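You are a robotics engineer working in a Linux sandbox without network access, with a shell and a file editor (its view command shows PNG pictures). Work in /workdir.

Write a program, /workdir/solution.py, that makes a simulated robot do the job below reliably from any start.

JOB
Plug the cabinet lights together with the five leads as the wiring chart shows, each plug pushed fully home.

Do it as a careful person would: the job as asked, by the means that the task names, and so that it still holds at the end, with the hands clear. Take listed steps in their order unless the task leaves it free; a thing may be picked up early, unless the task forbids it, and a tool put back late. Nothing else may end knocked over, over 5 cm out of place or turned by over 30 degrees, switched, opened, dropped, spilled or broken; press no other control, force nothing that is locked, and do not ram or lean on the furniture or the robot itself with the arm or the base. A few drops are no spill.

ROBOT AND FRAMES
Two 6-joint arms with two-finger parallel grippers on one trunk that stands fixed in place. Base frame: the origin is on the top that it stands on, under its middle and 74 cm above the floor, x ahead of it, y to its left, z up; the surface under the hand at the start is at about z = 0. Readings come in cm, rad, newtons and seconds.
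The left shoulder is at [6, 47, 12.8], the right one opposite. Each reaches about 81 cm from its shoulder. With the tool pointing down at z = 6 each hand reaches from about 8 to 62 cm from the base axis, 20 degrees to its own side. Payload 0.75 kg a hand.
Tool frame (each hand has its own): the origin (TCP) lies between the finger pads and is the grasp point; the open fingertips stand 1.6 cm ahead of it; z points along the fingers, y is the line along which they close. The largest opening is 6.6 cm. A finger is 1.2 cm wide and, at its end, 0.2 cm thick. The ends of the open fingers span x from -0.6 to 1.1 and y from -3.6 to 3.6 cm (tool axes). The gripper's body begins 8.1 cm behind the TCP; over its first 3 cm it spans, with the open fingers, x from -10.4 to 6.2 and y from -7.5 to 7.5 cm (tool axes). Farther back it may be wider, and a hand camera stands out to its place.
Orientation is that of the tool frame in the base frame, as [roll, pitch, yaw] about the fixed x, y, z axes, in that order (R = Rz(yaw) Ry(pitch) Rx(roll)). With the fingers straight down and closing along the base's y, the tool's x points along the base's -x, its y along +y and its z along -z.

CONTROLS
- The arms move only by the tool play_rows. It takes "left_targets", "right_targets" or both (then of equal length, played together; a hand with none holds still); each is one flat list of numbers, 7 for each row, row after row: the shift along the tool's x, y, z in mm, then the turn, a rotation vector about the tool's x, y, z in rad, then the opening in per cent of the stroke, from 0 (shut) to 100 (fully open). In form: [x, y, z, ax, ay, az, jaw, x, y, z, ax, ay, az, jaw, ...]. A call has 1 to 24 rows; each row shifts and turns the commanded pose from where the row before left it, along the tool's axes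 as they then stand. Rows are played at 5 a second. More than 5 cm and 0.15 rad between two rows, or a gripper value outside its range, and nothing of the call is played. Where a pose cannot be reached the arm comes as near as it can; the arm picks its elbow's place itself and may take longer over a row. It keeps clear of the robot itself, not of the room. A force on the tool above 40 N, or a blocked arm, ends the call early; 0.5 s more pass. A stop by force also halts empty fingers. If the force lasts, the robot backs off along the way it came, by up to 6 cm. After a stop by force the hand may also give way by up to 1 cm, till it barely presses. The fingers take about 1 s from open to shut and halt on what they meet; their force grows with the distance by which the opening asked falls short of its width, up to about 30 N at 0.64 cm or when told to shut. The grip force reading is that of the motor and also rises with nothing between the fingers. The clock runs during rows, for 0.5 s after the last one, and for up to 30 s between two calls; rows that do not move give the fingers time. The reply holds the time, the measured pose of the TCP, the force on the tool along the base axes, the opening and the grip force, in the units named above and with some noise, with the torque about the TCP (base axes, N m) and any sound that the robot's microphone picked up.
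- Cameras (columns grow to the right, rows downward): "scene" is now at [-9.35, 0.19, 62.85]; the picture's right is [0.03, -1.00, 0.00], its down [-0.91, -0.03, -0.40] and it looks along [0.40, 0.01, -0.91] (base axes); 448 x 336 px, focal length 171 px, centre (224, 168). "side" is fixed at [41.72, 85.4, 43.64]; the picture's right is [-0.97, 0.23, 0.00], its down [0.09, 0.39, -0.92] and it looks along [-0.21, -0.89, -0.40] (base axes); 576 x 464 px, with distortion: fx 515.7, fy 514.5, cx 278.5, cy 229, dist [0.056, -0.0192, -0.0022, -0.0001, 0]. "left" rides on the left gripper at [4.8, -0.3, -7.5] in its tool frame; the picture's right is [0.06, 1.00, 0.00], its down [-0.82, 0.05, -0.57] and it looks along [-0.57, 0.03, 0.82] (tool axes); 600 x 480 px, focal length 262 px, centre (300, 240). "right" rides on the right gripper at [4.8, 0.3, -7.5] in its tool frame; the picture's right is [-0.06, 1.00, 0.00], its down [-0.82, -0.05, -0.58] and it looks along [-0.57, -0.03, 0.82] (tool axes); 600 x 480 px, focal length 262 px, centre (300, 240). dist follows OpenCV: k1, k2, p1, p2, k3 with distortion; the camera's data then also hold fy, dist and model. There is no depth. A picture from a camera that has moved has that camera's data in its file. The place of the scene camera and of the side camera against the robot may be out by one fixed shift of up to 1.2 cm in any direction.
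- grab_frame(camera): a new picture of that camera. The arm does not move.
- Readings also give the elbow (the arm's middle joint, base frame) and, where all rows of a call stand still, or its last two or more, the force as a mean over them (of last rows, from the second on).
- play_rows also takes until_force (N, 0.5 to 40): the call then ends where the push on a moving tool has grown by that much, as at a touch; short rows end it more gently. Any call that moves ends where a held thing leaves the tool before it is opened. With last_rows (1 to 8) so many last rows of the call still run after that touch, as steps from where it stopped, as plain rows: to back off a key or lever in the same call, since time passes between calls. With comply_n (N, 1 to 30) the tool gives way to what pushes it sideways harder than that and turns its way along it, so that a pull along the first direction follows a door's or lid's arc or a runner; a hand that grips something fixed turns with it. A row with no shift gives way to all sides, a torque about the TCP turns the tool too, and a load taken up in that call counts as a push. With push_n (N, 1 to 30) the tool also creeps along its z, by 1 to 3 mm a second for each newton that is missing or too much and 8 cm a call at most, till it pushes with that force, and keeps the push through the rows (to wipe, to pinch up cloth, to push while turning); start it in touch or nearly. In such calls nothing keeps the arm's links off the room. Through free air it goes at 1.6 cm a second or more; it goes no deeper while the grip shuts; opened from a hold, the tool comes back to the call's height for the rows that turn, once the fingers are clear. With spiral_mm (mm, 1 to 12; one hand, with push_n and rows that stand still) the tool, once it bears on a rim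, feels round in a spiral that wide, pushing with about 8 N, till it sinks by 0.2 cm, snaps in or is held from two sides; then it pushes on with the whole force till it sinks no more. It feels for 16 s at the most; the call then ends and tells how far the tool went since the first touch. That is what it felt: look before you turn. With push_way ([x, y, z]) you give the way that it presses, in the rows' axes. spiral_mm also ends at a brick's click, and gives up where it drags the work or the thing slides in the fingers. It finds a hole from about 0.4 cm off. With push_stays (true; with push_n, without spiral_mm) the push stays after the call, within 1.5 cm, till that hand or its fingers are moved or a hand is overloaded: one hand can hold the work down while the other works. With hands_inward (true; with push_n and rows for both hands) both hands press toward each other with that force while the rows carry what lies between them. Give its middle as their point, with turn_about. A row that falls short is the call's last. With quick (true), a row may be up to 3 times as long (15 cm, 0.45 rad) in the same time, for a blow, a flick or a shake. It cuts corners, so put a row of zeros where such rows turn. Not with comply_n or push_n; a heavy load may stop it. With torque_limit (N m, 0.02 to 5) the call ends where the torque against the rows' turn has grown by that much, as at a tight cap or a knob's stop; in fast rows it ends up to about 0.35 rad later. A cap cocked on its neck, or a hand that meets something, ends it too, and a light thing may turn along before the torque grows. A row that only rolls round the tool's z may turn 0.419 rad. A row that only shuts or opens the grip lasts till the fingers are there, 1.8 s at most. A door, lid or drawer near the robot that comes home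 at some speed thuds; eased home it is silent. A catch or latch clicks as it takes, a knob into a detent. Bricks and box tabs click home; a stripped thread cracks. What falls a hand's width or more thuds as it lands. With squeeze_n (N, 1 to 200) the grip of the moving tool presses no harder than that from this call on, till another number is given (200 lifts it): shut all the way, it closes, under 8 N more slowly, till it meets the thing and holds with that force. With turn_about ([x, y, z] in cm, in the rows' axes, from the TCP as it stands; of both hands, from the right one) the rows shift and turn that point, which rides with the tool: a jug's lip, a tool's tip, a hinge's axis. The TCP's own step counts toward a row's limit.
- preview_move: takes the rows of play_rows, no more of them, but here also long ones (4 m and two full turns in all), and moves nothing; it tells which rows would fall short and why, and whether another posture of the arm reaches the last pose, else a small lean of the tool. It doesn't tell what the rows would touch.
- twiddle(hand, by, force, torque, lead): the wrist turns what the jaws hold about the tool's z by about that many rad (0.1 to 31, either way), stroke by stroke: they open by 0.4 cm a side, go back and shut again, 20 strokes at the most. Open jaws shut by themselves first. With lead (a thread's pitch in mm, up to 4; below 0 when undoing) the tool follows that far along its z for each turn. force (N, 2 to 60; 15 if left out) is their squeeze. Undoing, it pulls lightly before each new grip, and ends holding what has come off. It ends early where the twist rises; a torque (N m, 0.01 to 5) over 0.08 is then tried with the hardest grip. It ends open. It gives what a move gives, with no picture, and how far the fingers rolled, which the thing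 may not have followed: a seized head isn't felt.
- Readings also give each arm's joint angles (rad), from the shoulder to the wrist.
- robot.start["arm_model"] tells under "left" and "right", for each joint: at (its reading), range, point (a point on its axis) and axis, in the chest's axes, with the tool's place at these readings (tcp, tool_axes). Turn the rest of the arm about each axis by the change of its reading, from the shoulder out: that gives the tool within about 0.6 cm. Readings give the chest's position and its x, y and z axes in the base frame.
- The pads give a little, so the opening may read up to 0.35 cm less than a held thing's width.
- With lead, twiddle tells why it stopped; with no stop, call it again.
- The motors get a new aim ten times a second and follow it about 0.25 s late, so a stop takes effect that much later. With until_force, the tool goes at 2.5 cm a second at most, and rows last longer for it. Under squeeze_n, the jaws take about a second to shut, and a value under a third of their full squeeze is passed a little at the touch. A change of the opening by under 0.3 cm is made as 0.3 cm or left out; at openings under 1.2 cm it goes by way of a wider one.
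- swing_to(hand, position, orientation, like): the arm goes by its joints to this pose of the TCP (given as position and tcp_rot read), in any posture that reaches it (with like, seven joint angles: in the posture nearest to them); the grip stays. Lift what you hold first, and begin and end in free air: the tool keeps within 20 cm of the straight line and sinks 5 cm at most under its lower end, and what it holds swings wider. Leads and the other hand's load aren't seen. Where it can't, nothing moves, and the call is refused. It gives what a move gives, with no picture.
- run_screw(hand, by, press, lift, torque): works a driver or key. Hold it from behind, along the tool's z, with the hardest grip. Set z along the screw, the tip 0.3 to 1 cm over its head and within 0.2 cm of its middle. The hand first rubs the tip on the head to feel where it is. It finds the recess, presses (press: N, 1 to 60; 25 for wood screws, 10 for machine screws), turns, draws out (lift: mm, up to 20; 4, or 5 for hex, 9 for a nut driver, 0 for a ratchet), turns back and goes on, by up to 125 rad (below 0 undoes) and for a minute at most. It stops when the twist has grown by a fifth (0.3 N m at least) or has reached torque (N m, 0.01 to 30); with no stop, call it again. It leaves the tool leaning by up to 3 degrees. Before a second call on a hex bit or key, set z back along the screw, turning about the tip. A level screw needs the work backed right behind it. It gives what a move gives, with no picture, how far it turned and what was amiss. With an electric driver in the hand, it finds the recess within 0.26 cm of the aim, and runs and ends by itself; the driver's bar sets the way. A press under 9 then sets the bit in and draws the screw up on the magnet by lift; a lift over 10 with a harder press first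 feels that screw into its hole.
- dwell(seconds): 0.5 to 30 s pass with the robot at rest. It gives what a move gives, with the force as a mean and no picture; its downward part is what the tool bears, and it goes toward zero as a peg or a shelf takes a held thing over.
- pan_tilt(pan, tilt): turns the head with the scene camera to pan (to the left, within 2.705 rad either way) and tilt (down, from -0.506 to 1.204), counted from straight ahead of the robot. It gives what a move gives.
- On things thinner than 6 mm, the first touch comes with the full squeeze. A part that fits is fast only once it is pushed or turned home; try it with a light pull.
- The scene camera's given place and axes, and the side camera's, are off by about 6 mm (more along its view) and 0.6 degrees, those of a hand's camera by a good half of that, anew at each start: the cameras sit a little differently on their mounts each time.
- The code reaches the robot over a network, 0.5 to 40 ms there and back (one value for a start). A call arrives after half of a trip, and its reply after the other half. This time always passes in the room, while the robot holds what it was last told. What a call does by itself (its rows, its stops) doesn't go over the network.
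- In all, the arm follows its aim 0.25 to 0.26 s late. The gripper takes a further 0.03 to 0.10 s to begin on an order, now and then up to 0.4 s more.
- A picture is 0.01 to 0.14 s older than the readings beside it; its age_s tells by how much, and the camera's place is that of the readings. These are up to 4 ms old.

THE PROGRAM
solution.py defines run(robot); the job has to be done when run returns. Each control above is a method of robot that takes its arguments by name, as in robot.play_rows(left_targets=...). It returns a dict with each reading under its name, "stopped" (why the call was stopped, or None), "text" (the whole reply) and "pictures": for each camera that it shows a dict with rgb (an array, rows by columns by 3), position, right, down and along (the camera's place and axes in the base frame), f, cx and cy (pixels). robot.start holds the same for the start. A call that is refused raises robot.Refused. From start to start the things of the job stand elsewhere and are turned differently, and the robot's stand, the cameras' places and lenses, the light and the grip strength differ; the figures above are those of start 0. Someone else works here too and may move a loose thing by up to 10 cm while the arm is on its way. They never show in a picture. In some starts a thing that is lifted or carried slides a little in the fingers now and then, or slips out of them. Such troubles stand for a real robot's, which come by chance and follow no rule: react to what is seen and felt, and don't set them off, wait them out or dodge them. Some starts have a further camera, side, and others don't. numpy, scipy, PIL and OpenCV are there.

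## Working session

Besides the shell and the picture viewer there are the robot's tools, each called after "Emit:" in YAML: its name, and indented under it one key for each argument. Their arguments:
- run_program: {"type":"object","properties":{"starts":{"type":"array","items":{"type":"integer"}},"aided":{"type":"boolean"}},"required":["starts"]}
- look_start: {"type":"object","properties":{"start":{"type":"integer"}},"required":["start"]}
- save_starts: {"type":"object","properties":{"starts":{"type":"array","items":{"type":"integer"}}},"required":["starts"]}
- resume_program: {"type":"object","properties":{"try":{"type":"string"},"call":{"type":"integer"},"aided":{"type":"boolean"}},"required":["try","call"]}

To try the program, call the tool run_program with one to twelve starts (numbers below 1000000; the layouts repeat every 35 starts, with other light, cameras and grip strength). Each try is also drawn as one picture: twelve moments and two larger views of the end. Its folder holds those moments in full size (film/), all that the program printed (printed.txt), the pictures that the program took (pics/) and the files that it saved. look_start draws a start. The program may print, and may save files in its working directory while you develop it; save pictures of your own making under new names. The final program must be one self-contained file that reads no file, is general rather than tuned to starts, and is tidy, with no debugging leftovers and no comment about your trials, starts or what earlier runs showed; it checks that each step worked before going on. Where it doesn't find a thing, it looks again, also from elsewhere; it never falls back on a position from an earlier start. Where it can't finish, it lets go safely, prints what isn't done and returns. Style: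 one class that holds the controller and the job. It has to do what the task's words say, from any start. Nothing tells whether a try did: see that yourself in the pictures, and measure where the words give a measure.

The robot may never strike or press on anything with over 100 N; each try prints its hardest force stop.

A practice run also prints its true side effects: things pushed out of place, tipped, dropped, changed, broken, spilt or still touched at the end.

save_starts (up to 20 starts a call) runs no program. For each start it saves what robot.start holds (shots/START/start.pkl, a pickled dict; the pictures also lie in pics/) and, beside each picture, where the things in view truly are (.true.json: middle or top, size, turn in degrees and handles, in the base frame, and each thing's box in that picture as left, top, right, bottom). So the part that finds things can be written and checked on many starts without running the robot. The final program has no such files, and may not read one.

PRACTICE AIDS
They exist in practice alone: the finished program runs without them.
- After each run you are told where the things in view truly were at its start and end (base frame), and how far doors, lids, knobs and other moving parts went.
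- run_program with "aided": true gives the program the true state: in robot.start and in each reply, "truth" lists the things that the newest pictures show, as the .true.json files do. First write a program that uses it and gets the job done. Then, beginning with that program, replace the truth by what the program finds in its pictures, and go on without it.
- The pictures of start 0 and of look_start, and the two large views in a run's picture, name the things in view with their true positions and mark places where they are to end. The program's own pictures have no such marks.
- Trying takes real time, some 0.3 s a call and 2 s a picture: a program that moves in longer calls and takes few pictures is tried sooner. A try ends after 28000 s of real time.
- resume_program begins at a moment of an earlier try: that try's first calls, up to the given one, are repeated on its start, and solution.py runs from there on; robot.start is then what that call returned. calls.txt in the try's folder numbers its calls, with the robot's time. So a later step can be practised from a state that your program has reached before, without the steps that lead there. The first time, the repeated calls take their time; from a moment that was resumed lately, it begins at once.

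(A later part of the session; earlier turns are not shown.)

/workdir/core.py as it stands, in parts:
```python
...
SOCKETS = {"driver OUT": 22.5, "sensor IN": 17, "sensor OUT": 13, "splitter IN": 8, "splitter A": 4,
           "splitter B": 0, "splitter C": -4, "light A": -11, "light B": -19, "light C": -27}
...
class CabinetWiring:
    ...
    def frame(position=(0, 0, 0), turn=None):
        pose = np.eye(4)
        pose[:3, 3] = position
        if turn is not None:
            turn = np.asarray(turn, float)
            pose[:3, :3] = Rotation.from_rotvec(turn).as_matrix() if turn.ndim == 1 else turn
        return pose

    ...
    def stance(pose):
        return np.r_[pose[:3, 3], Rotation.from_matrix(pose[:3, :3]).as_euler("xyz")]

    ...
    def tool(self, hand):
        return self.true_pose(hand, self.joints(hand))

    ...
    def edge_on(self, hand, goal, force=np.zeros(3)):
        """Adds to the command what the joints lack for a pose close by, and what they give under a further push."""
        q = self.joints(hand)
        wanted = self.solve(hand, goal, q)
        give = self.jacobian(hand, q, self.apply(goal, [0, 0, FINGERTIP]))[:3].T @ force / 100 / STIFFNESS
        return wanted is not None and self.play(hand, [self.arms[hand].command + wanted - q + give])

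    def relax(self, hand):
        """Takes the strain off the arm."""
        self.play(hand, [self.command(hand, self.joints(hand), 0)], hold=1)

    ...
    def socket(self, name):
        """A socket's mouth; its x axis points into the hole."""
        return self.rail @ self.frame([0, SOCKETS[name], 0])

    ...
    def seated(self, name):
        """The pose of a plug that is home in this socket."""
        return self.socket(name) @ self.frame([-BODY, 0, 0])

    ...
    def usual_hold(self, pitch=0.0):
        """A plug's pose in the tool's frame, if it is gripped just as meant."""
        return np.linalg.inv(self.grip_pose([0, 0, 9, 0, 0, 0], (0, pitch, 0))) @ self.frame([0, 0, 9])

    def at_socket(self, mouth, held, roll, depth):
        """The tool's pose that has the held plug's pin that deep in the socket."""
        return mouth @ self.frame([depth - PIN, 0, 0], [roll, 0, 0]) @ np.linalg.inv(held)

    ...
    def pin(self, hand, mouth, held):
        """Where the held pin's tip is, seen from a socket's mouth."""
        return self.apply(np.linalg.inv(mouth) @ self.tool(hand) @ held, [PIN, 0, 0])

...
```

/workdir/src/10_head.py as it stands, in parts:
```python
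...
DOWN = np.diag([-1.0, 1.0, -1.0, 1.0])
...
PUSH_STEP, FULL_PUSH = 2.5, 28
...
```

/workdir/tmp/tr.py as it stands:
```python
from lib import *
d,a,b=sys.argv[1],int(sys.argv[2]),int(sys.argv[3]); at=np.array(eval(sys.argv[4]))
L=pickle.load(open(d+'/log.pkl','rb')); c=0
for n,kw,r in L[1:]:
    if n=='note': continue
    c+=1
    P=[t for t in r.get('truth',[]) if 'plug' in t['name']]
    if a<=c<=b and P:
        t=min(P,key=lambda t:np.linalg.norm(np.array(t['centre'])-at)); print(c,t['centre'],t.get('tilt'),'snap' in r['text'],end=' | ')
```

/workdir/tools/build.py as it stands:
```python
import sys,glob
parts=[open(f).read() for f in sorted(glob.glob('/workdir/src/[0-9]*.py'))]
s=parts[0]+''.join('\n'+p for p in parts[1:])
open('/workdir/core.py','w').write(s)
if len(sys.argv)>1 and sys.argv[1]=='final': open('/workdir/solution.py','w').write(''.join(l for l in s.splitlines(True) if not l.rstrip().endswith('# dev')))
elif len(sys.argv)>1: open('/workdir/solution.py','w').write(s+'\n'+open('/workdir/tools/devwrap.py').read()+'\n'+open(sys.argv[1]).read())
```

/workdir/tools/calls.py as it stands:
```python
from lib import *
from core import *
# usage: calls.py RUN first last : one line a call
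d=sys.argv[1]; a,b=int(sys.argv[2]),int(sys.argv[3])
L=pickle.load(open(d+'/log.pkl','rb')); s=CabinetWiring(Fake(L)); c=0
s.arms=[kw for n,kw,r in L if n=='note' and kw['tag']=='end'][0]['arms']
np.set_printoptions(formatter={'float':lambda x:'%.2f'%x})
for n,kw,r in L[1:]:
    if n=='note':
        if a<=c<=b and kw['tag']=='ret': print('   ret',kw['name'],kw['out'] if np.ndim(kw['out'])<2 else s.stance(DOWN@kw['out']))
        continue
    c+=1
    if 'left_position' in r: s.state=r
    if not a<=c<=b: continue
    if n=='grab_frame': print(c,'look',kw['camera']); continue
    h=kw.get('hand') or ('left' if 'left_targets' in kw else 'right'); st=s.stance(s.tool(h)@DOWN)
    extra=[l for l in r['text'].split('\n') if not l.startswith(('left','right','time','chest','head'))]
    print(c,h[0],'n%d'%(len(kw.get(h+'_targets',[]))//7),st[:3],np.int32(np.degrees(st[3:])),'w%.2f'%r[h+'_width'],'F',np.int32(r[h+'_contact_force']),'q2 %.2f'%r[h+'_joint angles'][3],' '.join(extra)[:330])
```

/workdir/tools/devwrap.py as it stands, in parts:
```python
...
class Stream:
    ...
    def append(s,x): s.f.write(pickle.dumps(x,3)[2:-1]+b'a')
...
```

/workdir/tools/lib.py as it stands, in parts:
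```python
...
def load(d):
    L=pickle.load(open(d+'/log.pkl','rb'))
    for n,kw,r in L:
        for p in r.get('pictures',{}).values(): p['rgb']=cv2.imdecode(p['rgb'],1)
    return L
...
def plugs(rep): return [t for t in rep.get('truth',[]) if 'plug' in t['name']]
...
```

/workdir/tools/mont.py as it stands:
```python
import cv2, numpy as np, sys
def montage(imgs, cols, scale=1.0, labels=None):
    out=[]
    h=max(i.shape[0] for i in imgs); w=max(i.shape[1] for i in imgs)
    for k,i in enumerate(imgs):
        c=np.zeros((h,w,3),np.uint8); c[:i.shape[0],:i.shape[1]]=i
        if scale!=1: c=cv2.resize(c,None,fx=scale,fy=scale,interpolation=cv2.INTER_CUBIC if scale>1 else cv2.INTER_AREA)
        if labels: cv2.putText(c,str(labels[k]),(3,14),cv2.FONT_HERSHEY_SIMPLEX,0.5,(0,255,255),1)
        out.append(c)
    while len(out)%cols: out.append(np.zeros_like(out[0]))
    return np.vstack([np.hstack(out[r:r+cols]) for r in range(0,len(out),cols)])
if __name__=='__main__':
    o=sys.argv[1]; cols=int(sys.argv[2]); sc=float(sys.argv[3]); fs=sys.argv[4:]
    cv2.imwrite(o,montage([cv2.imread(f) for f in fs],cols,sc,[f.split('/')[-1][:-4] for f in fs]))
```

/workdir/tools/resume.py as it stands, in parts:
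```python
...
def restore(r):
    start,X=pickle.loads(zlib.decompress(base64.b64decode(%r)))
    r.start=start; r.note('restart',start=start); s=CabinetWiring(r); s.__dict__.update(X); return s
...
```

Emit:
run_program:
  starts: [106,110,117,118,119,120,121,122,123,124]
  aided: true

```text
start 106: the program ran to its end; ended at 1300 s after 1158 calls; force stops 0; side effects: none; picture: runs/028_start106/film.png
truly, at the start (base frame, cm): red lead middle [14.2, 17.0, 0.3]; red plug middle [15.3, 30.1, 0.6], turned -84.0 degrees; red plug middle [13.0, 4.0, 0.6], turned -92.0 degrees; yellow lead middle [21.9, -22.2, 0.5]; yellow plug middle [17.6, -9.8, 0.9], turned -26.0 degrees; yellow plug middle [25.9, -34.6, 0.6], turned -130.0 degrees; white lead middle [18.2, -10.1, 0.2]; white plug middle [22.2, 9.6, 0.6], turned -95.0 degrees; white plug middle [14.1, -29.7, 0.6], turned -102.0 degrees; white lead middle [25.7, 23.2, 0.2]; white plug middle [23.5, 43.1, 0.6], turned -81.0 degrees; white plug middle [27.9, 3.2, 0.6], turned -88.0 degrees; white lead middle [29.7, 0.9, 0.2]; white plug middle [30.0, 20.9, 0.6], turned -88.0 degrees; white plug middle [29.4, -19.2, 0.6], turned -93.0 degrees; wiring chart middle [59.6, 4.5, 13.3], turned -84.0 degrees
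truly, at the end (base frame, cm): red lead middle [26.6, 20.1, 1.8]; red plug middle [33.7, 23.0, 3.4], turned 173.0 degrees; red plug middle [33.7, 17.5, 3.4], turned 109.0 degrees; yellow lead middle [27.6, 13.0, 2.2]; yellow plug middle [33.6, 8.6, 3.4], turned -165.0 degrees; yellow plug middle [33.6, 13.6, 3.4], turned -15.0 degrees; white lead middle [23.5, -3.1, 1.7]; white plug middle [33.7, 4.5, 3.4], turned -49.0 degrees; white plug middle [33.7, -10.5, 3.4], turned -9.0 degrees; white lead middle [24.0, -9.1, 1.5]; white plug middle [33.7, -18.5, 3.4], turned -168.0 degrees; white plug middle [33.6, 0.6, 3.4], turned 1.0 degrees; white lead middle [24.8, -15.0, 1.5]; white plug middle [33.7, -3.5, 3.4], turned 138.0 degrees; white plug middle [33.6, -26.5, 3.5], turned -3.0 degrees; thirty-two amp breaker middle [20.5, -74.7, 3.9], turned -90.0 degrees
plugged 10 calls 1158
cpu 172 rss 405

start 110: the program ran to its end; ended at 1575 s after 1397 calls; force stops 0; side effects: none; picture: runs/028_start110/film.png
truly, at the start (base frame, cm): red lead middle [10.7, 8.1, 0.3]; red plug middle [12.2, 21.1, 0.6], turned -85.0 degrees; red plug middle [9.2, -4.9, 0.6], turned -94.0 degrees; yellow lead middle [21.6, -26.1, 0.3]; yellow plug middle [23.1, -13.1, 0.6], turned -95.0 degrees; yellow plug middle [20.4, -39.1, 0.6], turned -92.0 degrees; white lead middle [25.9, -16.5, 0.2]; white plug middle [26.2, 3.5, 0.6], turned -86.0 degrees; white plug middle [27.1, -36.6, 0.6], turned -92.0 degrees; white lead middle [24.6, 12.6, 0.2]; white plug middle [29.2, 32.2, 0.6], turned -102.0 degrees; white plug middle [19.9, -6.9, 0.6], turned -104.0 degrees; white lead middle [26.5, -2.5, 0.4]; white plug middle [26.2, 17.4, 1.0], turned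 175.0 degrees; white plug middle [23.5, -22.2, 0.6], turned -103.0 degrees; wiring chart middle [52.6, -12.0, 13.3], turned -89.0 degrees
truly, at the end (base frame, cm): red lead middle [21.5, 15.4, 2.1]; red plug middle [28.7, 12.5, 3.4], turned -109.0 degrees; red plug middle [28.7, 18.0, 3.4], turned -56.0 degrees; yellow lead middle [21.6, 6.3, 1.8]; yellow plug middle [28.7, 3.5, 3.4], turned -109.0 degrees; yellow plug middle [28.7, 8.5, 3.4], turned -10.0 degrees; white lead middle [19.8, -20.0, 1.5]; white plug middle [28.7, -8.5, 3.4], turned -83.0 degrees; white plug middle [28.7, -31.5, 3.4], turned 82.0 degrees; white lead middle [18.6, -8.4, 1.3]; white plug middle [28.6, -15.5, 3.3], turned 7.0 degrees; white plug middle [28.7, -0.5, 3.4], turned -1.0 degrees; white lead middle [27.4, -17.4, 4.0]; white plug middle [28.6, -23.5, 3.3], turned 19.0 degrees; white plug middle [28.7, -4.5, 3.4], turned 110.0 degrees; wiring chart middle [52.6, -12.0, 13.3], turned -89.0 degrees
plugged 10 calls 1397
cpu 223 rss 406

start 117: the program ran to its end; ended at 1342 s after 1159 calls; force stops 0; side effects: none; picture: runs/028_start117/film.png
truly, at the start (base frame, cm): red lead middle [16.3, 24.2, 0.3]; red plug middle [21.4, 36.2, 0.6], turned -101.0 degrees; red plug middle [11.3, 12.1, 0.6], turned -110.0 degrees; yellow lead middle [27.7, -18.6, 0.3]; yellow plug middle [24.4, -6.0, 0.6], turned -67.0 degrees; yellow plug middle [31.4, -31.2, 0.6], turned -72.0 degrees; white lead middle [19.4, -15.2, 0.2]; white plug middle [22.5, 4.6, 0.6], turned -95.0 degrees; white plug middle [16.2, -35.0, 0.6], turned -103.0 degrees; white lead middle [23.9, 14.2, 0.2]; white plug middle [28.6, 33.7, 0.6], turned -100.0 degrees; white plug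 middle [19.3, -5.3, 0.6], turned -109.0 degrees; white lead middle [31.0, -3.0, 0.2]; white plug middle [31.7, 17.1, 0.6], turned -90.0 degrees; white plug middle [32.4, -22.9, 0.6], turned -87.0 degrees; wiring chart middle [58.8, 2.7, 13.3], turned -80.0 degrees
truly, at the end (base frame, cm): red lead middle [26.5, 19.9, 2.1]; red plug middle [33.7, 17.5, 3.4], turned -123.0 degrees; red plug middle [33.7, 23.0, 3.4], turned -40.0 degrees; yellow lead middle [26.8, 11.4, 1.9]; yellow plug middle [33.7, 13.5, 3.4], turned 139.0 degrees; yellow plug middle [33.7, 8.5, 3.4], turned 82.0 degrees; white lead middle [24.1, -9.2, 1.5]; white plug middle [33.7, 0.5, 3.4], turned -4.0 degrees; white plug middle [33.6, -18.5, 3.5], turned -26.0 degrees; white lead middle [24.8, -15.4, 1.5]; white plug middle [33.7, -3.6, 3.4], turned 94.0 degrees; white plug middle [33.7, -26.5, 3.4], turned -22.0 degrees; white lead middle [30.5, 0.9, 3.3]; white plug middle [33.7, 4.5, 3.4], turned -168.0 degrees; white plug middle [33.7, -10.5, 3.4], turned -89.0 degrees; thirty-two amp breaker middle [20.5, -74.7, 3.9], turned -90.0 degrees
plugged 10 calls 1159
cpu 173 rss 406

start 118: the program ran to its end; ended at 2295 s after 2126 calls; force stops 0; side effects: none; picture: runs/028_start118/film.png
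truly, at the start (base frame, cm): red lead middle [18.6, 25.1, 0.3]; red plug middle [15.9, 37.9, 0.6], turned -67.0 degrees; red plug middle [21.3, 12.3, 0.6], turned -76.0 degrees; yellow lead middle [13.1, -12.6, 0.3]; yellow plug middle [7.9, -0.6, 0.6], turned -56.0 degrees; yellow plug middle [18.4, -24.6, 0.6], turned -62.0 degrees; white lead middle [13.2, -10.5, 0.3]; white plug middle [13.1, 9.4, 0.6], turned -101.0 degrees; white plug middle [12.7, -30.4, 0.6], turned -81.0 degrees; white lead middle [28.6, 31.2, 0.2]; white plug middle [28.5, 51.2, 0.6], turned -87.0 degrees; white plug middle [28.6, 11.1, 0.6], turned -94.0 degrees; white lead middle [29.5, 1.5, 0.2]; white plug middle [30.0, 21.6, 0.6], turned -88.0 degrees; white plug middle [29.0, -18.5, 0.6], turned -94.0 degrees; wiring chart middle [56.8, 7.3, 13.3], turned -87.0 degrees
truly, at the end (base frame, cm): red lead middle [26.6, 25.2, 1.9]; red plug middle [33.7, 22.5, 3.4], turned 152.0 degrees; red plug middle [33.7, 28.0, 3.5], turned -8.0 degrees; yellow lead middle [27.7, 16.5, 1.6]; yellow plug middle [33.7, 18.5, 3.4], turned 126.0 degrees; yellow plug middle [33.7, 13.5, 3.4], turned -65.0 degrees; white lead middle [24.2, -4.7, 1.4]; white plug middle [33.7, 5.5, 3.4], turned 48.0 degrees; white plug middle [33.7, -13.5, 3.4], turned -77.0 degrees; white lead middle [23.5, 1.7, 1.6]; white plug middle [33.7, -5.5, 3.4], turned 127.0 degrees; white plug middle [33.7, 9.5, 3.4], turned -63.0 degrees; white lead middle [24.8, -10.2, 1.4]; white plug middle [33.7, 1.5, 3.4], turned -60.0 degrees; white plug middle [33.7, -21.5, 3.4], turned -17.0 degrees; thirty-two amp breaker middle [20.5, -69.7, 3.9], turned -90.0 degrees
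plugged 10 calls 2126
cpu 253 rss 401

start 119: the program ran to its end; ended at 1389 s after 1228 calls; force stops 0; side effects: none; picture: runs/028_start119/film.png
truly, at the start (base frame, cm): red lead middle [17.3, 10.8, 0.9]; red plug middle [18.9, 23.7, 0.6], turned -72.0 degrees; red plug middle [18.6, -2.0, 1.8], turned -101.0 degrees; yellow lead middle [18.3, -16.3, 0.3]; yellow plug middle [19.2, -3.2, 0.6], turned -23.0 degrees; yellow plug middle [17.7, -29.3, 0.6], turned -93.0 degrees; white lead middle [13.0, -12.7, 0.2]; white plug middle [17.4, 6.9, 0.6], turned 42.0 degrees; white plug middle [8.8, -32.3, 0.6], turned -106.0 degrees; white lead middle [28.7, 17.4, 0.2]; white plug middle [32.6, 37.1, 0.6], turned -98.0 degrees; white plug middle [24.8, -2.3, 0.6], turned -106.0 degrees; white lead middle [30.2, -0.1, 0.2]; white plug middle [31.6, 19.9, 0.6], turned -91.0 degrees; white plug middle [28.9, -20.1, 0.6], turned -97.0 degrees; wiring chart middle [62.0, -2.1, 13.3], turned -93.0 degrees
truly, at the end (base frame, cm): red lead middle [26.6, 19.9, 1.9]; red plug middle [33.7, 23.0, 3.4], turned -112.0 degrees; red plug middle [33.7, 17.5, 3.4], turned 60.0 degrees; yellow lead middle [27.9, 12.0, 1.7]; yellow plug middle [33.7, 13.5, 3.4], turned -157.0 degrees; yellow plug middle [33.7, 8.5, 3.4], turned 104.0 degrees; white lead middle [24.0, -9.0, 1.8]; white plug middle [33.7, 0.5, 3.4], turned -70.0 degrees; white plug middle [33.7, -18.5, 3.4], turned 83.0 degrees; white lead middle [23.7, -3.9, 1.2]; white plug middle [33.7, -10.5, 3.4], turned -118.0 degrees; white plug middle [33.7, 4.5, 3.4], turned 86.0 degrees; white lead middle [24.8, -14.7, 1.7]; white plug middle [33.7, -26.5, 3.4], turned -157.0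 degrees; white plug middle [33.7, -3.5, 3.4], turned 79.0 degrees; thirty-two amp breaker middle [20.5, -74.7, 3.9], turned -90.0 degrees
plugged 10 calls 1228
cpu 185 rss 405

start 120: the program ran to its end; ended at 1355 s after 1187 calls; force stops 0; side effects: none; picture: runs/028_start120/film.png
truly, at the start (base frame, cm): red lead middle [14.7, 19.4, 0.4]; red plug middle [19.6, 31.4, 0.6], turned -29.0 degrees; red plug middle [8.4, 8.0, 0.8], turned 157.0 degrees; yellow lead middle [31.4, -18.2, 0.3]; yellow plug middle [32.3, -5.1, 0.6], turned -86.0 degrees; yellow plug middle [30.7, -31.2, 0.6], turned -93.0 degrees; white lead middle [9.9, -6.5, 0.2]; white plug middle [7.9, 12.9, 0.6], turned 114.0 degrees; white plug middle [7.2, -26.3, 0.6], turned -112.0 degrees; white lead middle [25.8, 28.4, 0.2]; white plug middle [28.3, 48.3, 0.6], turned -94.0 degrees; white plug middle [23.3, 8.5, 0.6], turned -102.0 degrees; white lead middle [28.2, 7.2, 0.2]; white plug middle [28.2, 27.2, 0.6], turned -87.0 degrees; white plug middle [28.1, -12.9, 0.6], turned -93.0 degrees; wiring chart middle [58.3, 3.7, 13.3], turned -84.0 degrees
truly, at the end (base frame, cm): red lead middle [26.5, 25.0, 2.2]; red plug middle [33.6, 28.0, 3.5], turned -164.0 degrees; red plug middle [33.7, 22.5, 3.4], turned 5.0 degrees; yellow lead middle [26.5, 16.0, 2.1]; yellow plug middle [33.7, 18.5, 3.4], turned -165.0 degrees; yellow plug middle [33.7, 13.5, 3.4], turned 14.0 degrees; white lead middle [24.0, -3.7, 1.7]; white plug middle [33.7, -13.5, 3.4], turned 64.0 degrees; white plug middle [33.7, 5.5, 3.4], turned -44.0 degrees; white lead middle [23.6, 2.0, 1.5]; white plug middle [33.7, -5.5, 3.4], turned 16.0 degrees; white plug middle [33.7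, 9.5, 3.4], turned 109.0 degrees; white lead middle [24.8, -10.2, 1.3]; white plug middle [33.7, -21.5, 3.4], turned -125.0 degrees; white plug middle [33.7, 1.5, 3.4], turned -135.0 degrees; thirty-two amp breaker middle [20.5, -69.7, 3.9], turned -90.0 degrees
plugged 10 calls 1187
cpu 177 rss 401

start 121: the program ran to its end; ended at 1343 s after 1168 calls; force stops 0; side effects: none; picture: runs/028_start121/film.png
truly, at the start (base frame, cm): red lead middle [19.4, 21.9, 0.3]; red plug middle [15.7, 34.4, 0.6], turned -62.0 degrees; red plug middle [23.2, 9.3, 0.6], turned -71.0 degrees; yellow lead middle [17.7, -20.0, 0.3]; yellow plug middle [15.8, -7.1, 0.6], turned -74.0 degrees; yellow plug middle [19.8, -32.9, 0.6], turned -81.0 degrees; white lead middle [12.1, -13.8, 0.3]; white plug middle [18.4, 5.3, 0.7], turned -108.0 degrees; white plug middle [5.8, -32.8, 0.6], turned -124.0 degrees; white lead middle [14.3, 8.4, 0.2]; white plug middle [9.2, 27.8, 0.6], turned -71.0 degrees; white plug middle [19.5, -11.0, 0.6], turned -93.0 degrees; white lead middle [29.2, 1.6, 0.2]; white plug middle [30.2, 21.6, 0.6], turned -90.0 degrees; white plug middle [28.2, -18.5, 0.6], turned -96.0 degrees; wiring chart middle [60.9, -12.2, 13.3], turned -92.0 degrees
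truly, at the end (base frame, cm): red lead middle [27.8, 15.6, 1.6]; red plug middle [33.7, 18.0, 3.4], turned 116.0 degrees; red plug middle [33.7, 12.5, 3.4], turned -90.0 degrees; yellow lead middle [26.8, 6.4, 1.9]; yellow plug middle [33.7, 8.5, 3.4], turned 84.0 degrees; yellow plug middle [33.7, 3.5, 3.4], turned -91.0 degrees; white lead middle [23.8, -14.3, 2.0]; white plug middle [33.7, -23.5, 3.4], turned 147.0 degrees; white plug middle [33.7, -4.5, 3.4], turned -116.0 degrees; white lead middle [23.7, -8.6, 1.6]; white plug middle [33.7, -15.5, 3.4], turned 71.0 degrees; white plug middle [33.7, -0.5, 3.4], turned -90.0 degrees; white lead middle [24.7, -20.1, 1.8]; white plug middle [33.7, -8.5, 3.4], turned 166.0 degrees; white plug middle [33.7, -31.5, 3.4], turned 16.0 degrees
plugged 10 calls 1168
cpu 186 rss 408

start 122: the program ran to its end; ended at 1402 s after 1270 calls; force stops 0; side effects: none; picture: runs/028_start122/film.png
truly, at the start (base frame, cm): red lead middle [12.5, 12.3, 0.3]; red plug middle [16.0, 24.9, 0.6], turned -94.0 degrees; red plug middle [8.9, -0.3, 0.6], turned -103.0 degrees; yellow lead middle [26.9, -26.0, 0.3]; yellow plug middle [26.3, -13.0, 0.6], turned -85.0 degrees; yellow plug middle [27.6, -39.1, 0.6], turned -81.0 degrees; white lead middle [18.3, -11.3, 0.2]; white plug middle [17.6, 8.7, 0.6], turned -83.0 degrees; white plug middle [19.1, -31.4, 0.6], turned -92.0 degrees; white lead middle [31.4, 26.1, 0.2]; white plug middle [34.9, 45.9, 0.6], turned -100.0 degrees; white plug middle [27.8, 6.4, 0.6], turned 142.0 degrees; white lead middle [28.7, -0.4, 0.3]; white plug middle [28.2, 19.7, 0.7], turned -85.0 degrees; white plug middle [28.0, -20.5, 0.6], turned -76.0 degrees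; wiring chart middle [60.9, 0.4, 13.3], turned -89.0 degrees
truly, at the end (base frame, cm): red lead middle [26.6, 20.0, 2.0]; red plug middle [33.7, 23.0, 3.4], turned 102.0 degrees; red plug middle [33.7, 17.5, 3.4], turned -102.0 degrees; yellow lead middle [27.5, 12.8, 2.2]; yellow plug middle [33.7, 8.5, 3.4], turned 89.0 degrees; yellow plug middle [33.6, 13.5, 3.5], turned -15.0 degrees; white lead middle [24.1, -9.2, 1.6]; white plug middle [33.7, 0.5, 3.4], turned -20.0 degrees; white plug middle [33.6, -18.5, 3.5], turned -1.0 degrees; white lead middle [23.6, -2.7, 1.6]; white plug middle [33.7, 4.5, 3.4], turned 83.0 degrees; white plug middle [33.6, -10.5, 3.5], turned 13.0 degrees; white lead middle [24.7, -15.0, 1.5]; white plug middle [33.7, -3.5, 3.4], turned -104.0 degrees; white plug middle [33.7, -26.5, 3.4], turned -90.0 degrees; thirty-two amp breaker middle [20.5, -74.7, 3.9], turned -90.0 degrees
plugged 10 calls 1270
cpu 180 rss 425

start 123: the program ran to its end; ended at 1470 s after 1288 calls; force stops 0; side effects: none; picture: runs/028_start123/film.png
truly, at the start (base frame, cm): red lead middle [20.3, 25.3, 0.3]; red plug middle [22.8, 38.1, 0.6], turned -90.0 degrees; red plug middle [17.8, 12.4, 0.6], turned -98.0 degrees; yellow lead middle [16.7, -16.0, 0.3]; yellow plug middle [16.2, -3.0, 0.6], turned -79.0 degrees; yellow plug middle [18.7, -28.9, 0.6], turned -84.0 degrees; white lead middle [24.0, -16.9, 0.2]; white plug middle [21.2, 3.0, 0.6], turned -60.0 degrees; white plug middle [26.7, -36.8, 0.6], turned -95.0 degrees; white lead middle [15.2, 9.3, 0.2]; white plug middle [18.8, 29.0, 0.6], turned -98.0 degrees; white plug middle [11.7, -10.5, 0.6], turned -103.0 degrees; white lead middle [26.1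, 2.9, 0.3]; white plug middle [28.6, 22.8, 0.6], turned -105.0 degrees; white plug middle [23.1, -16.9, 0.7], turned -101.0 degrees; wiring chart middle [60.0, -5.2, 13.3], turned -88.0 degrees
truly, at the end (base frame, cm): red lead middle [26.6, 20.1, 1.9]; red plug middle [33.7, 17.5, 3.5], turned 161.0 degrees; red plug middle [33.7, 23.0, 3.4], turned -70.0 degrees; yellow lead middle [27.7, 12.0, 1.7]; yellow plug middle [33.7, 13.5, 3.4], turned 133.0 degrees; yellow plug middle [33.7, 8.5, 3.4], turned -96.0 degrees; white lead middle [24.6, -15.0, 1.8]; white plug middle [33.7, -3.5, 3.4], turned 95.0 degrees; white plug middle [33.7, -26.5, 3.4], turned 9.0 degrees; white lead middle [23.6, -3.1, 1.4]; white plug middle [33.7, -10.5, 3.4], turned -156.0 degrees; white plug middle [33.7, 4.5, 3.4], turned -94.0 degrees; white lead middle [24.1, -8.4, 1.8]; white plug middle [33.7, -18.5, 3.4], turned 126.0 degrees; white plug middle [33.7, 0.5, 3.4], turned -128.0 degrees; thirty-two amp breaker middle [20.5, -74.7, 3.9], turned -90.0 degrees
plugged 10 calls 1288
cpu 210 rss 401

start 124: the program ran to its end; ended at 1290 s after 1144 calls; force stops 0; side effects: none; picture: runs/028_start124/film.png
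truly, at the start (base frame, cm): red lead middle [13.2, 20.0, 0.3]; red plug middle [9.9, 32.7, 0.6], turned -64.0 degrees; red plug middle [16.6, 7.4, 0.6], turned -73.0 degrees; yellow lead middle [12.8, -13.0, 0.3]; yellow plug middle [17.9, -1.0, 0.6], turned -105.0 degrees; yellow plug middle [7.7, -25.1, 0.6], turned -113.0 degrees; white lead middle [16.2, -14.3, 0.2]; white plug middle [20.3, 5.4, 0.6], turned -95.0 degrees; white plug middle [12.0, -33.9, 0.6], turned -106.0 degrees; white lead middle [24.2, 11.5, 0.2]; white plug middle [25.0, 31.6, 0.6], turned -89.0 degrees; white plug middle [23.4, -8.5, 0.6], turned -97.0 degrees; white lead middle [28.3, 8.1, 0.2]; white plug middle [29.4, 28.1, 0.6], turned -90.0 degrees; white plug middle [27.3, -12.0, 0.6], turned -96.0 degrees; wiring chart middle [57.2, 4.3, 13.3], turned -97.0 degrees
truly, at the end (base frame, cm): red lead middle [26.7, 19.6, 1.9]; red plug middle [33.7, 17.5, 3.4], turned -162.0 degrees; red plug middle [33.7, 23.0, 3.4], turned -2.0 degrees; yellow lead middle [27.6, 12.4, 2.2]; yellow plug middle [33.7, 8.5, 3.4], turned 142.0 degrees; yellow plug middle [33.7, 13.5, 3.5], turned -3.0 degrees; white lead middle [23.6, -3.2, 1.6]; white plug middle [33.7, 4.5, 3.4], turned -43.0 degrees; white plug middle [33.7, -10.5, 3.4], turned 30.0 degrees; white lead middle [24.3, -8.2, 1.5]; white plug middle [33.7, -18.5, 3.4], turned -98.0 degrees; white plug middle [33.7, 0.5, 3.4], turned 36.0 degrees; white lead middle [25.0, -13.5, 2.4]; white plug middle [33.7, -26.5, 3.4], turned -126.0 degrees; white plug middle [33.6, -3.5, 3.4], turned 13.0 degrees; thirty-two amp breaker middle [20.5, -74.7, 3.9], turned -90.0 degrees
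plugged 10 calls 1144
cpu 184 rss 401
```

```bash
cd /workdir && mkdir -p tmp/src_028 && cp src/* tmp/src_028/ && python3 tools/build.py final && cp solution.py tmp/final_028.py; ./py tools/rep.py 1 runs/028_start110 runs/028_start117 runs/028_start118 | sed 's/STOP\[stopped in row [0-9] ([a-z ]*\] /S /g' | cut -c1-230
```

```text
== runs/028_start110
cal 0.19 
c61 [w3 w4 w4 y2 r1] r y (23,-14,80°) >SHIFT along 0 turn 0 to [16  2] $18 P[ 14 -22] 
c122 [w-3 w-2 w-1 y-4 r-5] r w (20,-7,260°) >spl A $9 P[ 20 -28] P(12N 0.86) S S S S wiggle:0 
c217 [w'-3 w-3 w-3 y0 r-5] r w (21,-25,320°) >lig A $2 P(18N 0.85) wiggle:0 
c295 [w-3 w-2 y-3 r-5] r w (23,-23,260°) >spl B $7 P[ 20 -28] P(10N 0.18 MISS c346) P(10N 0.20 MISS c360) P(10N 0.19 MISS c374) P(10N 0.20 MISS c388) P(10N 0.20 MISS c402) ASIDE 
c459 [w4 w6 y6 r-5] l r (12,21,85°) >senIN $9 P[22 30] P(22N 0.90) wiggle:0 
c551 [w-1 w-1 y9 r'-4] l r (17,30,80°) >driUT lean(0, -0.25, 0) $3 P(15N 0.95) wiggle:0 
c630 [w-3 w-2 y8] r w (20,-27,255°) >spl B $11 P[ 18 -26] P(12N 0.81) S S S S wiggle:0 
c725 [w-2 w'23 y-5] r w (23,-28,175°) >lig B high $11 z0.88 p14 P(25N 0.63 MISS c775) P(20N 0.86) wiggle:0 
c836 [w-2 y-0] l y (17,3,60°) >splIN $6 P[20 22] z0.69 p5 P(18N 0.79) S S S S wiggle:0 
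c928 [w-3 y'-4] l y (18,21,80°) >senUT $2 S P(22N 0.78 MISS c970) S S S wiggle:1 push_home:1 S S wiggle:0 
c1026 [w-3] r w (27,-38,285°) >lig C lean(0, 0, 0.2) $7 P[20 -6] P(12N 0.81) wiggle:0 
c1120 [w'-1] r w (21,-6,50°) >spl C high $15 P(18N 0.89) S S wiggle:0 
c1200 [] none plugged 10 wiggle:0 wiggle:0 S S S wiggle:0 S S S wiggle:0 S S S wiggle:0 S S S wiggle:0 S S wiggle:0 wiggle:0 wiggle:0 wiggle:0 
c1396 [] none plugged 10 
   moves 13 clean 4 time 1575
== runs/028_start117
cal 0.15 
c61 [w3 w3 w3 y3 r1] l y (24,-6,105°) >senUT lean(0, 0, -0.2) $9 P[12 24] P(15N 0.74) wiggle:0 
c156 [w-3 w-3 w-3 y'-4 r-5] l y (11,25,140°) >splIN $2 P(15N 0.79) S S S wiggle:0 
c249 [w-3 w-2 w-1 r-5] r w (19,-6,255°) >lig C lean(0, 0, 0.2) high $9 P[16 -2] P(18N 0.72) wiggle:0 
c345 [w-3 w'-3 w-2 r-5] r w (18,-2,70°) >spl C $2 P(10N 0.79) S S S S wiggle:0 
c423 [w-3 w-1 r-5] r w (22,5,75°) >spl B $5 P[ 18 -26] P(12N 0.79) S S S S wiggle:0 
c523 [w'-3 w-2 r-5] r w (18,-23,305°) >lig B $1 P(20N 0.79) wiggle:0 
c604 [w-2 r-5] l w (32,17,85°) >spl A lean(-0.2, 0, 0) $22 P[14  4] P(18N 0.87) S S S S wiggle:0 
c700 [w'4 r-5] r w (18,1,155°) >lig A $3 P(18N 0.75) wiggle:0 
c786 [r-5] l r (11,12,245°) >driUT $4 P[18  6] P(22N 0.73) wiggle:0 
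c877 [r'-5] l r (16,7,250°) >senIN $1 P(20N 0.75) wiggle:0 
c959 [] none plugged 10 wiggle:0 wiggle:0 wiggle:0 S S wiggle:0 S S S wiggle:0 S S S wiggle:0 S S S wiggle:0 wiggle:0 wiggle:0 wiggle:0 
c1158 [] none plugged 10 
   moves 11 clean 6 time 1342
== runs/028_start118
cal 0.16 
c61 [w3 w3 w4 y5 r1] r w (30,-19,270°) >lig C $8 P[20  0] P(18N 0.69) wiggle:0 
c158 [w-2 w'-2 w-2 y-2 r-5] l w (22,1,50°) >spl C $2 P(15N 0.69) S S S S wiggle:0 
c236 [w-3 w-2 y-2 r-5] l r (22,12,280°) >driUT $4 P[12 16] P(25N 0.69 MISS c287) wiggle:0 wiggle:0 wiggle:0 push_home:1 wiggle:0 
c362 [w-3 w-2 y-1 r'-4] l r (34,28,0°) >senIN FROM driver OUT UNPLUG $11 P[22  4] pull_out:1 P(18N 0.46 MISS c410) P(15N 0.36 MISS c426) P(25N 0.64 MISS c447) wiggle:0 wiggle:0 wiggle:0 push_home:1 wiggle:0 
c522 [w-3 w-2 y-0 r'-4] l r (34,22,0°) >driUT FROM sensor IN UNPLUG $14 P[12 16] pull_out:1 P(15N 0.20 MISS c570) P(12N 0.13 MISS c585) P(25N 0.34 MISS c605) wiggle:0 wiggle:0 wiggle:0 push_home:1 wiggle:0 
c682 [w-3 w-2 y-2 r'-4] l r (34,28,0°) >senIN FROM driver OUT UNPLUG $20 P[22  4] pull_out:1 P(25N 0.78 MISS c734) wiggle:0 wiggle:0 wiggle:0 push_home:1 wiggle:0 
c807 [w-2 w-2 y-0 r'-4] l r (34,22,0°) >driUT FROM sensor IN UNPLUG $23 P[12 16] pull_out:1 P(25N 0.57 MISS c858) wiggle:0 wiggle:0 wiggle:0 push_home:1 wiggle:0 
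c936 [w-2 w-1 y-0 r'-4] l r (11,17,220°) >senIN $23 P(22N 1.04) wiggle:0 
c1027 [w-3 w-1 y-2] l r (34,28,0°) >driUT FROM driver OUT UNPLUG $20 pull_out:1 P(25N 0.87 MISS c1066) wiggle:0 wiggle:0 wiggle:0 push_home:1 wiggle:0 
c1140 [w-3 w-1 y-0] l r (34,28,0°) >driUT FROM driver OUT UNPLUG $26 pull_out:1 P(10N 0.19 MISS c1173) P(10N 0.15 MISS c1187) P(18N 0.40 MISS c1204) P(10N 0.11 MISS c1218) P(22N 0.94) wiggle:0 
c1280 [w-3 w-1 y-0] r w (13,-31,275°) >lig B lean(0, -0.25, 0) $14 P[18  2] P(12N 0.63) wiggle:0 
c1373 [w'-2 w-1 y-1] l w (19,1,60°) >spl B $2 P(20N 0.90) S S S S wiggle:0 
c1455 [w-1 y-1] l w (29,52,85°) >lig A roll $14 P[20 20] P(10N -0.12 MISS c1507) P(18N 0.80) S S S S wiggle:0 
c1567 [w'-2 y-1] l w (20,17,50°) >spl A $2 S P(22N 0.46) S S wiggle:0 
c1652 [y-2] r y (19,-25,295°) >SHIFT along 0 turn 0 to [14  4] $15 P[ 14 -20] 
c1715 [y-0] l y (14,4,50°) >splIN $5 P[12 24] z0.75 p6 P(10N 0.09 MISS c1759) P(10N 0.10 MISS c1773) P(25N 0.91) wiggle:0 
c1836 [y'-3] l y (11,23,145°) >senUT $1 P(20N 0.90) wiggle:0 
c1931 [] none plugged 10 wiggle:0 wiggle:0 wiggle:0 wiggle:0 S wiggle:0 S S S wiggle:0 S S S wiggle:0 S S S wiggle:0 wiggle:0 wiggle:0 
c2125 [] none plugged 10 
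   moves 18 clean 4 time 2295
```

```bash
cd /workdir && ./py tmp/tr.py runs/028_start118 278 335 "[33.7,28,3.45]" | tr '|' '\n' | awk 'NR==1||$2$3$4$6!=p{print} {p=$2$3$4$6}' | tr '\n' '|' ; echo; ./py tools/calls.py runs/028_start118 276 306 | cut -c1-170
```

```text
278 [32.9, 28.0, 3.5] 88 False | 279 [33.0, 28.0, 3.5] 88 False | 281 [33.1, 28.0, 3.5] 88 False | 283 [33.2, 28.0, 3.5] 87 False | 285 [33.2, 28.0, 3.6] 86 False | 293 [33.2, 27.9, 3.6] 86 False | 295 [33.3, 28.1, 3.6] 85 False | 297 [33.3, 28.0, 3.6] 85 False | 302 [33.3, 28.0, 3.5] 86 False | 303 [33.3, 27.9, 3.6] 86 False | 305 [33.3, 28.0, 3.6] 85 False | 312 [33.3, 27.9, 3.6] 85 False | 314 [33.3, 28.0, 3.6] 84 False | 320 [33.3, 28.0, 3.5] 86 False | 326 [33.3, 27.9, 3.6] 86 False | 328 [33.3, 28.0, 3.6] 85 False | 332 [33.3, 28.0, 3.5] 86 False | |
276 l n1 [33.51 27.88 4.44] [0 0 0] w1.11 F [-7  2 -2] q2 2.09 stops so far: 4
277 l n1 [33.58 27.86 4.45] [0 0 0] w1.11 F [-9  1 -4] q2 2.09 stops so far: 4
278 l n1 [33.67 27.89 4.46] [0 0 0] w1.11 F [-10   1  -7] q2 2.08 stops so far: 4
279 l n1 [33.74 27.87 4.49] [0 0 0] w1.11 F [-11   0  -9] q2 2.08 stops so far: 4
280 l n1 [33.76 27.86 4.49] [0 0 0] w1.11 F [-16   1  -8] q2 2.08 stops so far: 4
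281 l n1 [33.83 27.85 4.50] [0 0 0] w1.11 F [-18   1  -8] q2 2.08 stops so far: 4
282 l n1 [33.86 27.84 4.51] [0 0 0] w1.11 F [-18   0  -8] q2 2.08 stops so far: 4
283 l n1 [33.89 27.84 4.51] [0 0 0] w1.11 F [-23   0  -9] q2 2.08 stops so far: 4
284 l n1 [33.93 27.83 4.56] [0 0 0] w1.11 F [-25   2 -11] q2 2.07 stops so far: 4
285 l n1 [33.94 27.83 4.58] [0 0 0] w1.11 F [-29   1  -9] q2 2.07 stops so far: 4
286 l n1 [33.97 27.81 4.60] [0 0 0] w1.11 F [-31   3  -7] q2 2.07 stops so far: 4
287 l n3 [33.98 27.88 4.58] [0 0 0] w1.11 F [ 1 -2  0] q2 2.07 stops so far: 4
   ret press False
288 look left
289 l n2 [33.99 27.87 4.58] [0 0 0] w2.19 F [ 2 -1  0] q2 2.07 stops so far: 4
290 l n1 [34.00 27.87 4.55] [0 0 0] w2.19 F [ 4 -3  0] q2 2.07 stops so far: 4
291 l n1 [33.98 27.89 4.52] [0 0 0] w2.19 F [ 4 -1  0] q2 2.07 stops so far: 4
292 l n2 [33.99 27.88 4.51] [0 0 0] w1.11 F [ 4 -1  0] q2 2.08 stops so far: 4
   ret regrip True
293 l n2 [33.99 27.74 4.51] [0 0 3] w1.11 F [-24  -4 -11] q2 2.07 stops so far: 4
294 l n2 [33.99 27.79 4.52] [0 0 3] w1.11 F [1 0 1] q2 2.08 stops so far: 4
295 l n1 [34.04 27.87 4.53] [ 0  0 -2] w1.11 F [-28   1 -14] q2 2.07 stops so far: 4
296 l n2 [34.04 27.94 4.55] [ 0  0 -2] w1.11 F [ 0 -1  0] q2 2.07 stops so far: 4
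297 l n2 [34.06 27.86 4.54] [0 0 0] w1.11 F [-27  -2  -8] q2 2.07 stops so far: 4
298 l n2 [34.06 27.90 4.53] [0 0 0] w1.11 F [ 3 -2  0] q2 2.07 stops so far: 4
   ret wiggle False
299 l n2 [34.07 27.90 4.53] [0 0 0] w2.19 F [ 4 -2  0] q2 2.07 stops so far: 4
300 l n1 [34.04 27.92 4.50] [0 0 0] w2.19 F [ 4 -1  0] q2 2.08 stops so far: 4
301 l n1 [33.83 27.90 4.52] [0 0 0] w2.19 F [1 0 0] q2 2.08 stops so far: 4
302 l n2 [33.84 27.88 4.51] [0 0 0] w1.11 F [3 0 0] q2 2.08 stops so far: 4
   ret regrip True
303 l n2 [33.87 27.74 4.52] [0 0 3] w1.11 F [-25  -4  -9] q2 2.08 stops so far: 4
304 l n2 [33.89 27.83 4.54] [0 0 3] w1.11 F [3 0 0] q2 2.08 stops so far: 4
305 l n1 [33.92 27.87 4.54] [ 0  0 -2] w1.11 F [-24   1  -6] q2 2.08 stops so far: 4
306 l n2 [33.91 27.92 4.54] [ 0  0 -1] w1.11 F [3 0 0] q2 2.08 stops so far: 4
```

```bash
cd /workdir && cat > tmp/jam.py <<'E'
from lib import *
from core import *
R=[]
for f in sorted(glob.glob('runs/02[238]_start*/log.pkl')):
    L=pickle.load(open(f,'rb')); pr=[]
    for n,kw,r in L[1:]:
        if n=='note':
            if kw['tag']=='plan': m=kw['move']; rail=kw['rail']
            if kw['tag']=='press':
                at=rail[:3,3]+[0,SOCKETS[m.socket],0]; t=min(plugs(last),key=lambda t:np.linalg.norm(np.array(t['centre'])-at),default=None)
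                if t: pr.append([kw['force'],kw['depth'],*kw['off'],*last[m.hand+'_contact_force'],*t['centre'],t['tilt']])
            if kw['tag']=='ret' and kw['name']=='press':
                if pr: R.append((f[5:-8],kw['call'],m.hand,m.socket,kw['out'],np.array(pr),m.roll))
                pr=[]
            continue
        if 'left_position' in r: last=r
pickle.dump(R,open('tmp/jam.pkl','wb'))
E
./py tmp/jam.py; cat > tmp/jam2.py <<'E'
from lib import *
from core import *
R=pickle.load(open('tmp/jam.pkl','rb')); G={}
for run,c,h,name,ok,P,roll in R:
    if (P[-1,7]%5)>3.05 and len(P)>6 and (P[-1,7]%5)<3.8:
        k=len(P)-2 if ok else len(P)-1
        G.setdefault((h,SOCKETS[name]),[]).append([ok,P[k,0],P[k,2]-P[2,2],P[k,3]-P[2,3],*P[k,4:7],P[k,9],P[k,10]])
print('n ok force dy dz Fx Fy Fz z tilt')
for k in sorted(G): print(k,len(G[k]),np.mean(G[k],0))
A=np.concatenate([G[k] for k in G]); print('stuck',(A[:,0]==0).sum(),A[A[:,0]==0].mean(0)); print('ok',A[A[:,0]==1].mean(0))
for lo,hi in((0,85),(85,87),(87,89),(89,91),(91,93),(93,120)):
    B=A[(A[:,8]>lo)&(A[:,8]<=hi)]; print(lo,hi,len(B),B.mean(0))
E
./py tmp/jam2.py
```

```text
n ok force dy dz Fx Fy Fz z tilt
('left', -11) 4 [  0.75  15.62  -0.01   0.02 -20.45   7.45  -0.     3.45  89.  ]
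('left', -4) 1 [  1.    12.5   -0.03  -0.02 -19.1    9.6    1.1    3.4   90.  ]
('left', 0) 2 [  1.    15.    -0.02   0.01 -20.25   5.7   -1.65   3.4   90.  ]
('left', 4) 9 [  0.89  17.22  -0.02   0.01 -20.62   5.16  -2.97   3.36  90.78]
('left', 8) 25 [  0.8   18.4    0.01   0.01 -22.19   4.34  -2.75   3.39  90.08]
('left', 13) 25 [  0.96  16.8   -0.01  -0.   -19.58   3.12  -3.48   3.42  89.6 ]
('left', 17) 28 [  0.86  18.66  -0.01   0.01 -21.44   2.68  -4.76   3.44  89.11]
('left', 22.5) 31 [  0.81  18.79  -0.01   0.02 -21.8    2.44  -5.7    3.45  88.55]
('right', -27) 26 [  0.92  17.31   0.01   0.06 -20.59  -1.73  -4.52   3.38  88.58]
('right', -19) 28 [  0.96  17.5   -0.     0.01 -20.73  -2.41  -3.61   3.4   89.96]
('right', -11) 23 [  0.96  15.98   0.01   0.01 -18.97  -3.57  -2.67   3.39  90.3 ]
('right', -4) 25 [  1.    15.2    0.01   0.   -18.4   -4.48  -1.28   3.39  90.4 ]
('right', 0) 24 [  0.92  14.69  -0.     0.01 -17.17  -3.75  -0.51   3.38  90.58]
('right', 4) 14 [  0.71  15.     0.01   0.01 -17.78  -4.49  -0.87   3.37  90.43]
stuck 28 [  0.    21.88  -0.01   0.06 -26.82   0.65  -3.62   3.45  87.21]
ok [  1.    16.38  -0.     0.01 -19.28  -0.18  -3.08   3.4   90.01]
0 85 6 [  0.    22.5   -0.05   0.16 -29.27   2.95  -2.92   3.58  77.33]
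85 87 15 [  0.73  18.33  -0.01   0.01 -21.5    1.95  -3.01   3.53  86.53]
87 89 59 [  0.93  17.33   0.01   0.02 -20.34   1.25  -3.42   3.43  88.8 ]
89 91 151 [  0.95  16.42  -0.     0.01 -19.41  -0.64  -2.91   3.4   90.17]
91 93 25 [  0.88  16.8   -0.01   0.02 -20.07  -1.78  -3.9    3.3   92.36]
93 120 9 [  0.67  18.06  -0.     0.   -21.04  -0.51  -3.4    3.26  94.33]
```

```bash
cd /workdir && cat > tmp/lift.py <<'E'
def main(r):
    s=restore(r); m=s.move; hand=m.hand; name=m.socket
    def x():
        at=s.seated(name)[:3,3]
        t=min((t for t in s.state['truth'] if 'plug' in t['name']),key=lambda t:np.linalg.norm(np.array(t['centre'])-at))
        return '%s %s pin %s F %s'%(t['centre'],t['tilt'],s.pin(hand,mouth,held),np.int32(s.state[hand+'_contact_force']))
    mouth=s.socket(name); held=s.usual_hold(); r.grab_frame(camera=hand)
    for down in (0,0.15,0.3,0.45,0.3,0.15,0,-0.15,0,.15,.3):
        n=s.snaps; s.edge_on(hand,s.at_socket(mouth,held,m.roll,s.pin(hand,mouth,held)[0]),FULL_PUSH*(mouth[:3,0]-down*mouth[:3,2])); a=x(); s.relax(hand); print(down,a,'|',x()[:22],s.snaps-n)
E
./py tools/resume.py 028_start118 292 tmp/lift.py
```

```text
built 27564
```

Emit:
resume_program:
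  try: "028_start118"
  call: 292
  aided: true

```text
start 118: the program ran to its end; ended at 379 s after 23 calls; force stops 0; side effects: ul red lead q is still touched; picture: runs/029_start118/film.png
truly, at the start (base frame, cm): red lead middle [18.6, 25.1, 0.3]; red plug middle [15.9, 37.9, 0.6], turned -67.0 degrees; red plug middle [21.3, 12.3, 0.6], turned -76.0 degrees; yellow lead middle [13.1, -12.6, 0.3]; yellow plug middle [7.9, -0.6, 0.6], turned -56.0 degrees; yellow plug middle [18.4, -24.6, 0.6], turned -62.0 degrees; white lead middle [13.2, -10.5, 0.3]; white plug middle [13.1, 9.4, 0.6], turned -101.0 degrees; white plug middle [12.7, -30.4, 0.6], turned -81.0 degrees; white lead middle [28.6, 31.2, 0.2]; white plug middle [28.5, 51.2, 0.6], turned -87.0 degrees; white plug middle [28.6, 11.1, 0.6], turned -94.0 degrees; white lead middle [29.5, 1.5, 0.2]; white plug middle [30.0, 21.6, 0.6], turned -88.0 degrees; white plug middle [29.0, -18.5, 0.6], turned -94.0 degrees; wiring chart middle [56.8, 7.3, 13.3], turned -87.0 degrees
truly, at the end (base frame, cm): red lead middle [21.3, 24.4, 1.4]; red plug middle [10.6, 17.3, 0.6], turned -66.0 degrees; red plug middle [33.2, 28.0, 3.6], turned -2.0 degrees; yellow lead middle [13.1, -12.6, 0.3]; yellow plug middle [7.9, -0.6, 0.6], turned -55.0 degrees; yellow plug middle [18.5, -24.6, 0.6], turned -64.0 degrees; white lead middle [13.2, -10.5, 0.3]; white plug middle [13.1, 9.4, 0.6], turned -101.0 degrees; white plug middle [12.7, -30.4, 0.6], turned -82.0 degrees; white lead middle [28.6, 31.2, 0.2]; white plug middle [28.5, 51.2, 0.6], turned -85.0 degrees; white plug middle [28.6, 11.1, 0.6], turned -86.0 degrees; white lead middle [24.8, -10.3, 1.5]; white plug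 middle [33.7, 1.5, 3.4], turned 158.0 degrees; white plug middle [33.7, -21.5, 3.4], turned -90.0 degrees; wiring chart middle [56.8, 7.3, 13.3], turned -87.0 degrees
0 [33.2, 28.0, 3.6] 86 pin [ 0.76 -0.01 -0.06] F [-22  -2 -14] | [33.2, 28.0, 3.6] 85 p 0
0.15 [33.2, 28.0, 3.6] 85 pin [ 0.79 -0.03 -0.04] F [-25  -1  -8] | [33.2, 28.0, 3.6] 85 p 0
0.3 [33.2, 28.0, 3.6] 85 pin [ 0.77 -0.03 -0.05] F [-27   0  -2] | [33.2, 28.0, 3.6] 85 p 0
0.45 [33.2, 28.0, 3.6] 85 pin [ 0.77 -0.04 -0.04] F [-25  -2   0] | [33.2, 28.0, 3.6] 85 p 0
0.3 [33.2, 28.0, 3.6] 85 pin [ 0.76 -0.03 -0.05] F [-30   1  -1] | [33.2, 28.0, 3.6] 85 p 0
0.15 [33.2, 28.0, 3.6] 85 pin [ 0.77 -0.04 -0.06] F [-28  -1  -5] | [33.2, 28.0, 3.6] 85 p 0
0 [33.2, 28.0, 3.6] 85 pin [ 0.79 -0.04 -0.03] F [-25  -2 -12] | [33.2, 28.0, 3.6] 85 p 0
-0.15 [33.2, 28.0, 3.6] 85 pin [ 0.77 -0.05 -0.04] F [-28   0 -10] | [33.2, 28.0, 3.6] 85 p 0
0 [33.2, 28.0, 3.6] 85 pin [ 0.79 -0.03 -0.04] F [-27   0  -9] | [33.2, 28.0, 3.6] 85 p 0
0.15 [33.2, 28.0, 3.6] 85 pin [ 0.8  -0.03 -0.04] F [-28   0  -3] | [33.2, 28.0, 3.6] 85 p 0
0.3 [33.2, 28.0, 3.6] 85 pin [ 0.79 -0.05 -0.03] F [-30   0   0] | [33.2, 28.0, 3.6] 85 p 0
cpu 1 rss 117
```

```bash
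cd /workdir && cat > tmp/lift.py <<'E'
def main(r):
    s=restore(r); m=s.move; hand=m.hand; name=m.socket
    def x():
        at=s.seated(name)[:3,3]
        t=min((t for t in s.state['truth'] if 'plug' in t['name']),key=lambda t:np.linalg.norm(np.array(t['centre'])-at))
        return '%s %s pin %s p%.1f F %s'%(t['centre'],t['tilt'],s.pin(hand,mouth,held),np.degrees(s.stance(s.tool(hand)@DOWN)[4]),np.int32(s.state[hand+'_contact_force']))
    mouth=s.socket(name); held=s.usual_hold(); r.grab_frame(camera=hand)
    for pitch,push,down in ((-.06,28,0),(-.12,28,0),(0,28,0),(.08,28,0),(-.12,28,8),(0,0,8),(0,0,14),(0,28,14),(0,28,20),(0,28,0)):
        n=s.snaps; s.edge_on(hand,s.at_socket(mouth@s.frame(turn=[0,pitch,0]),held,m.roll,s.pin(hand,mouth,held)[0]),push*mouth[:3,0]-down*mouth[:3,2]); a=x(); s.relax(hand); print(pitch,push,down,a,'|',x()[:20],s.snaps-n)
E
./py tools/resume.py 028_start118 292 tmp/lift.py
```

```text
built 27564
```

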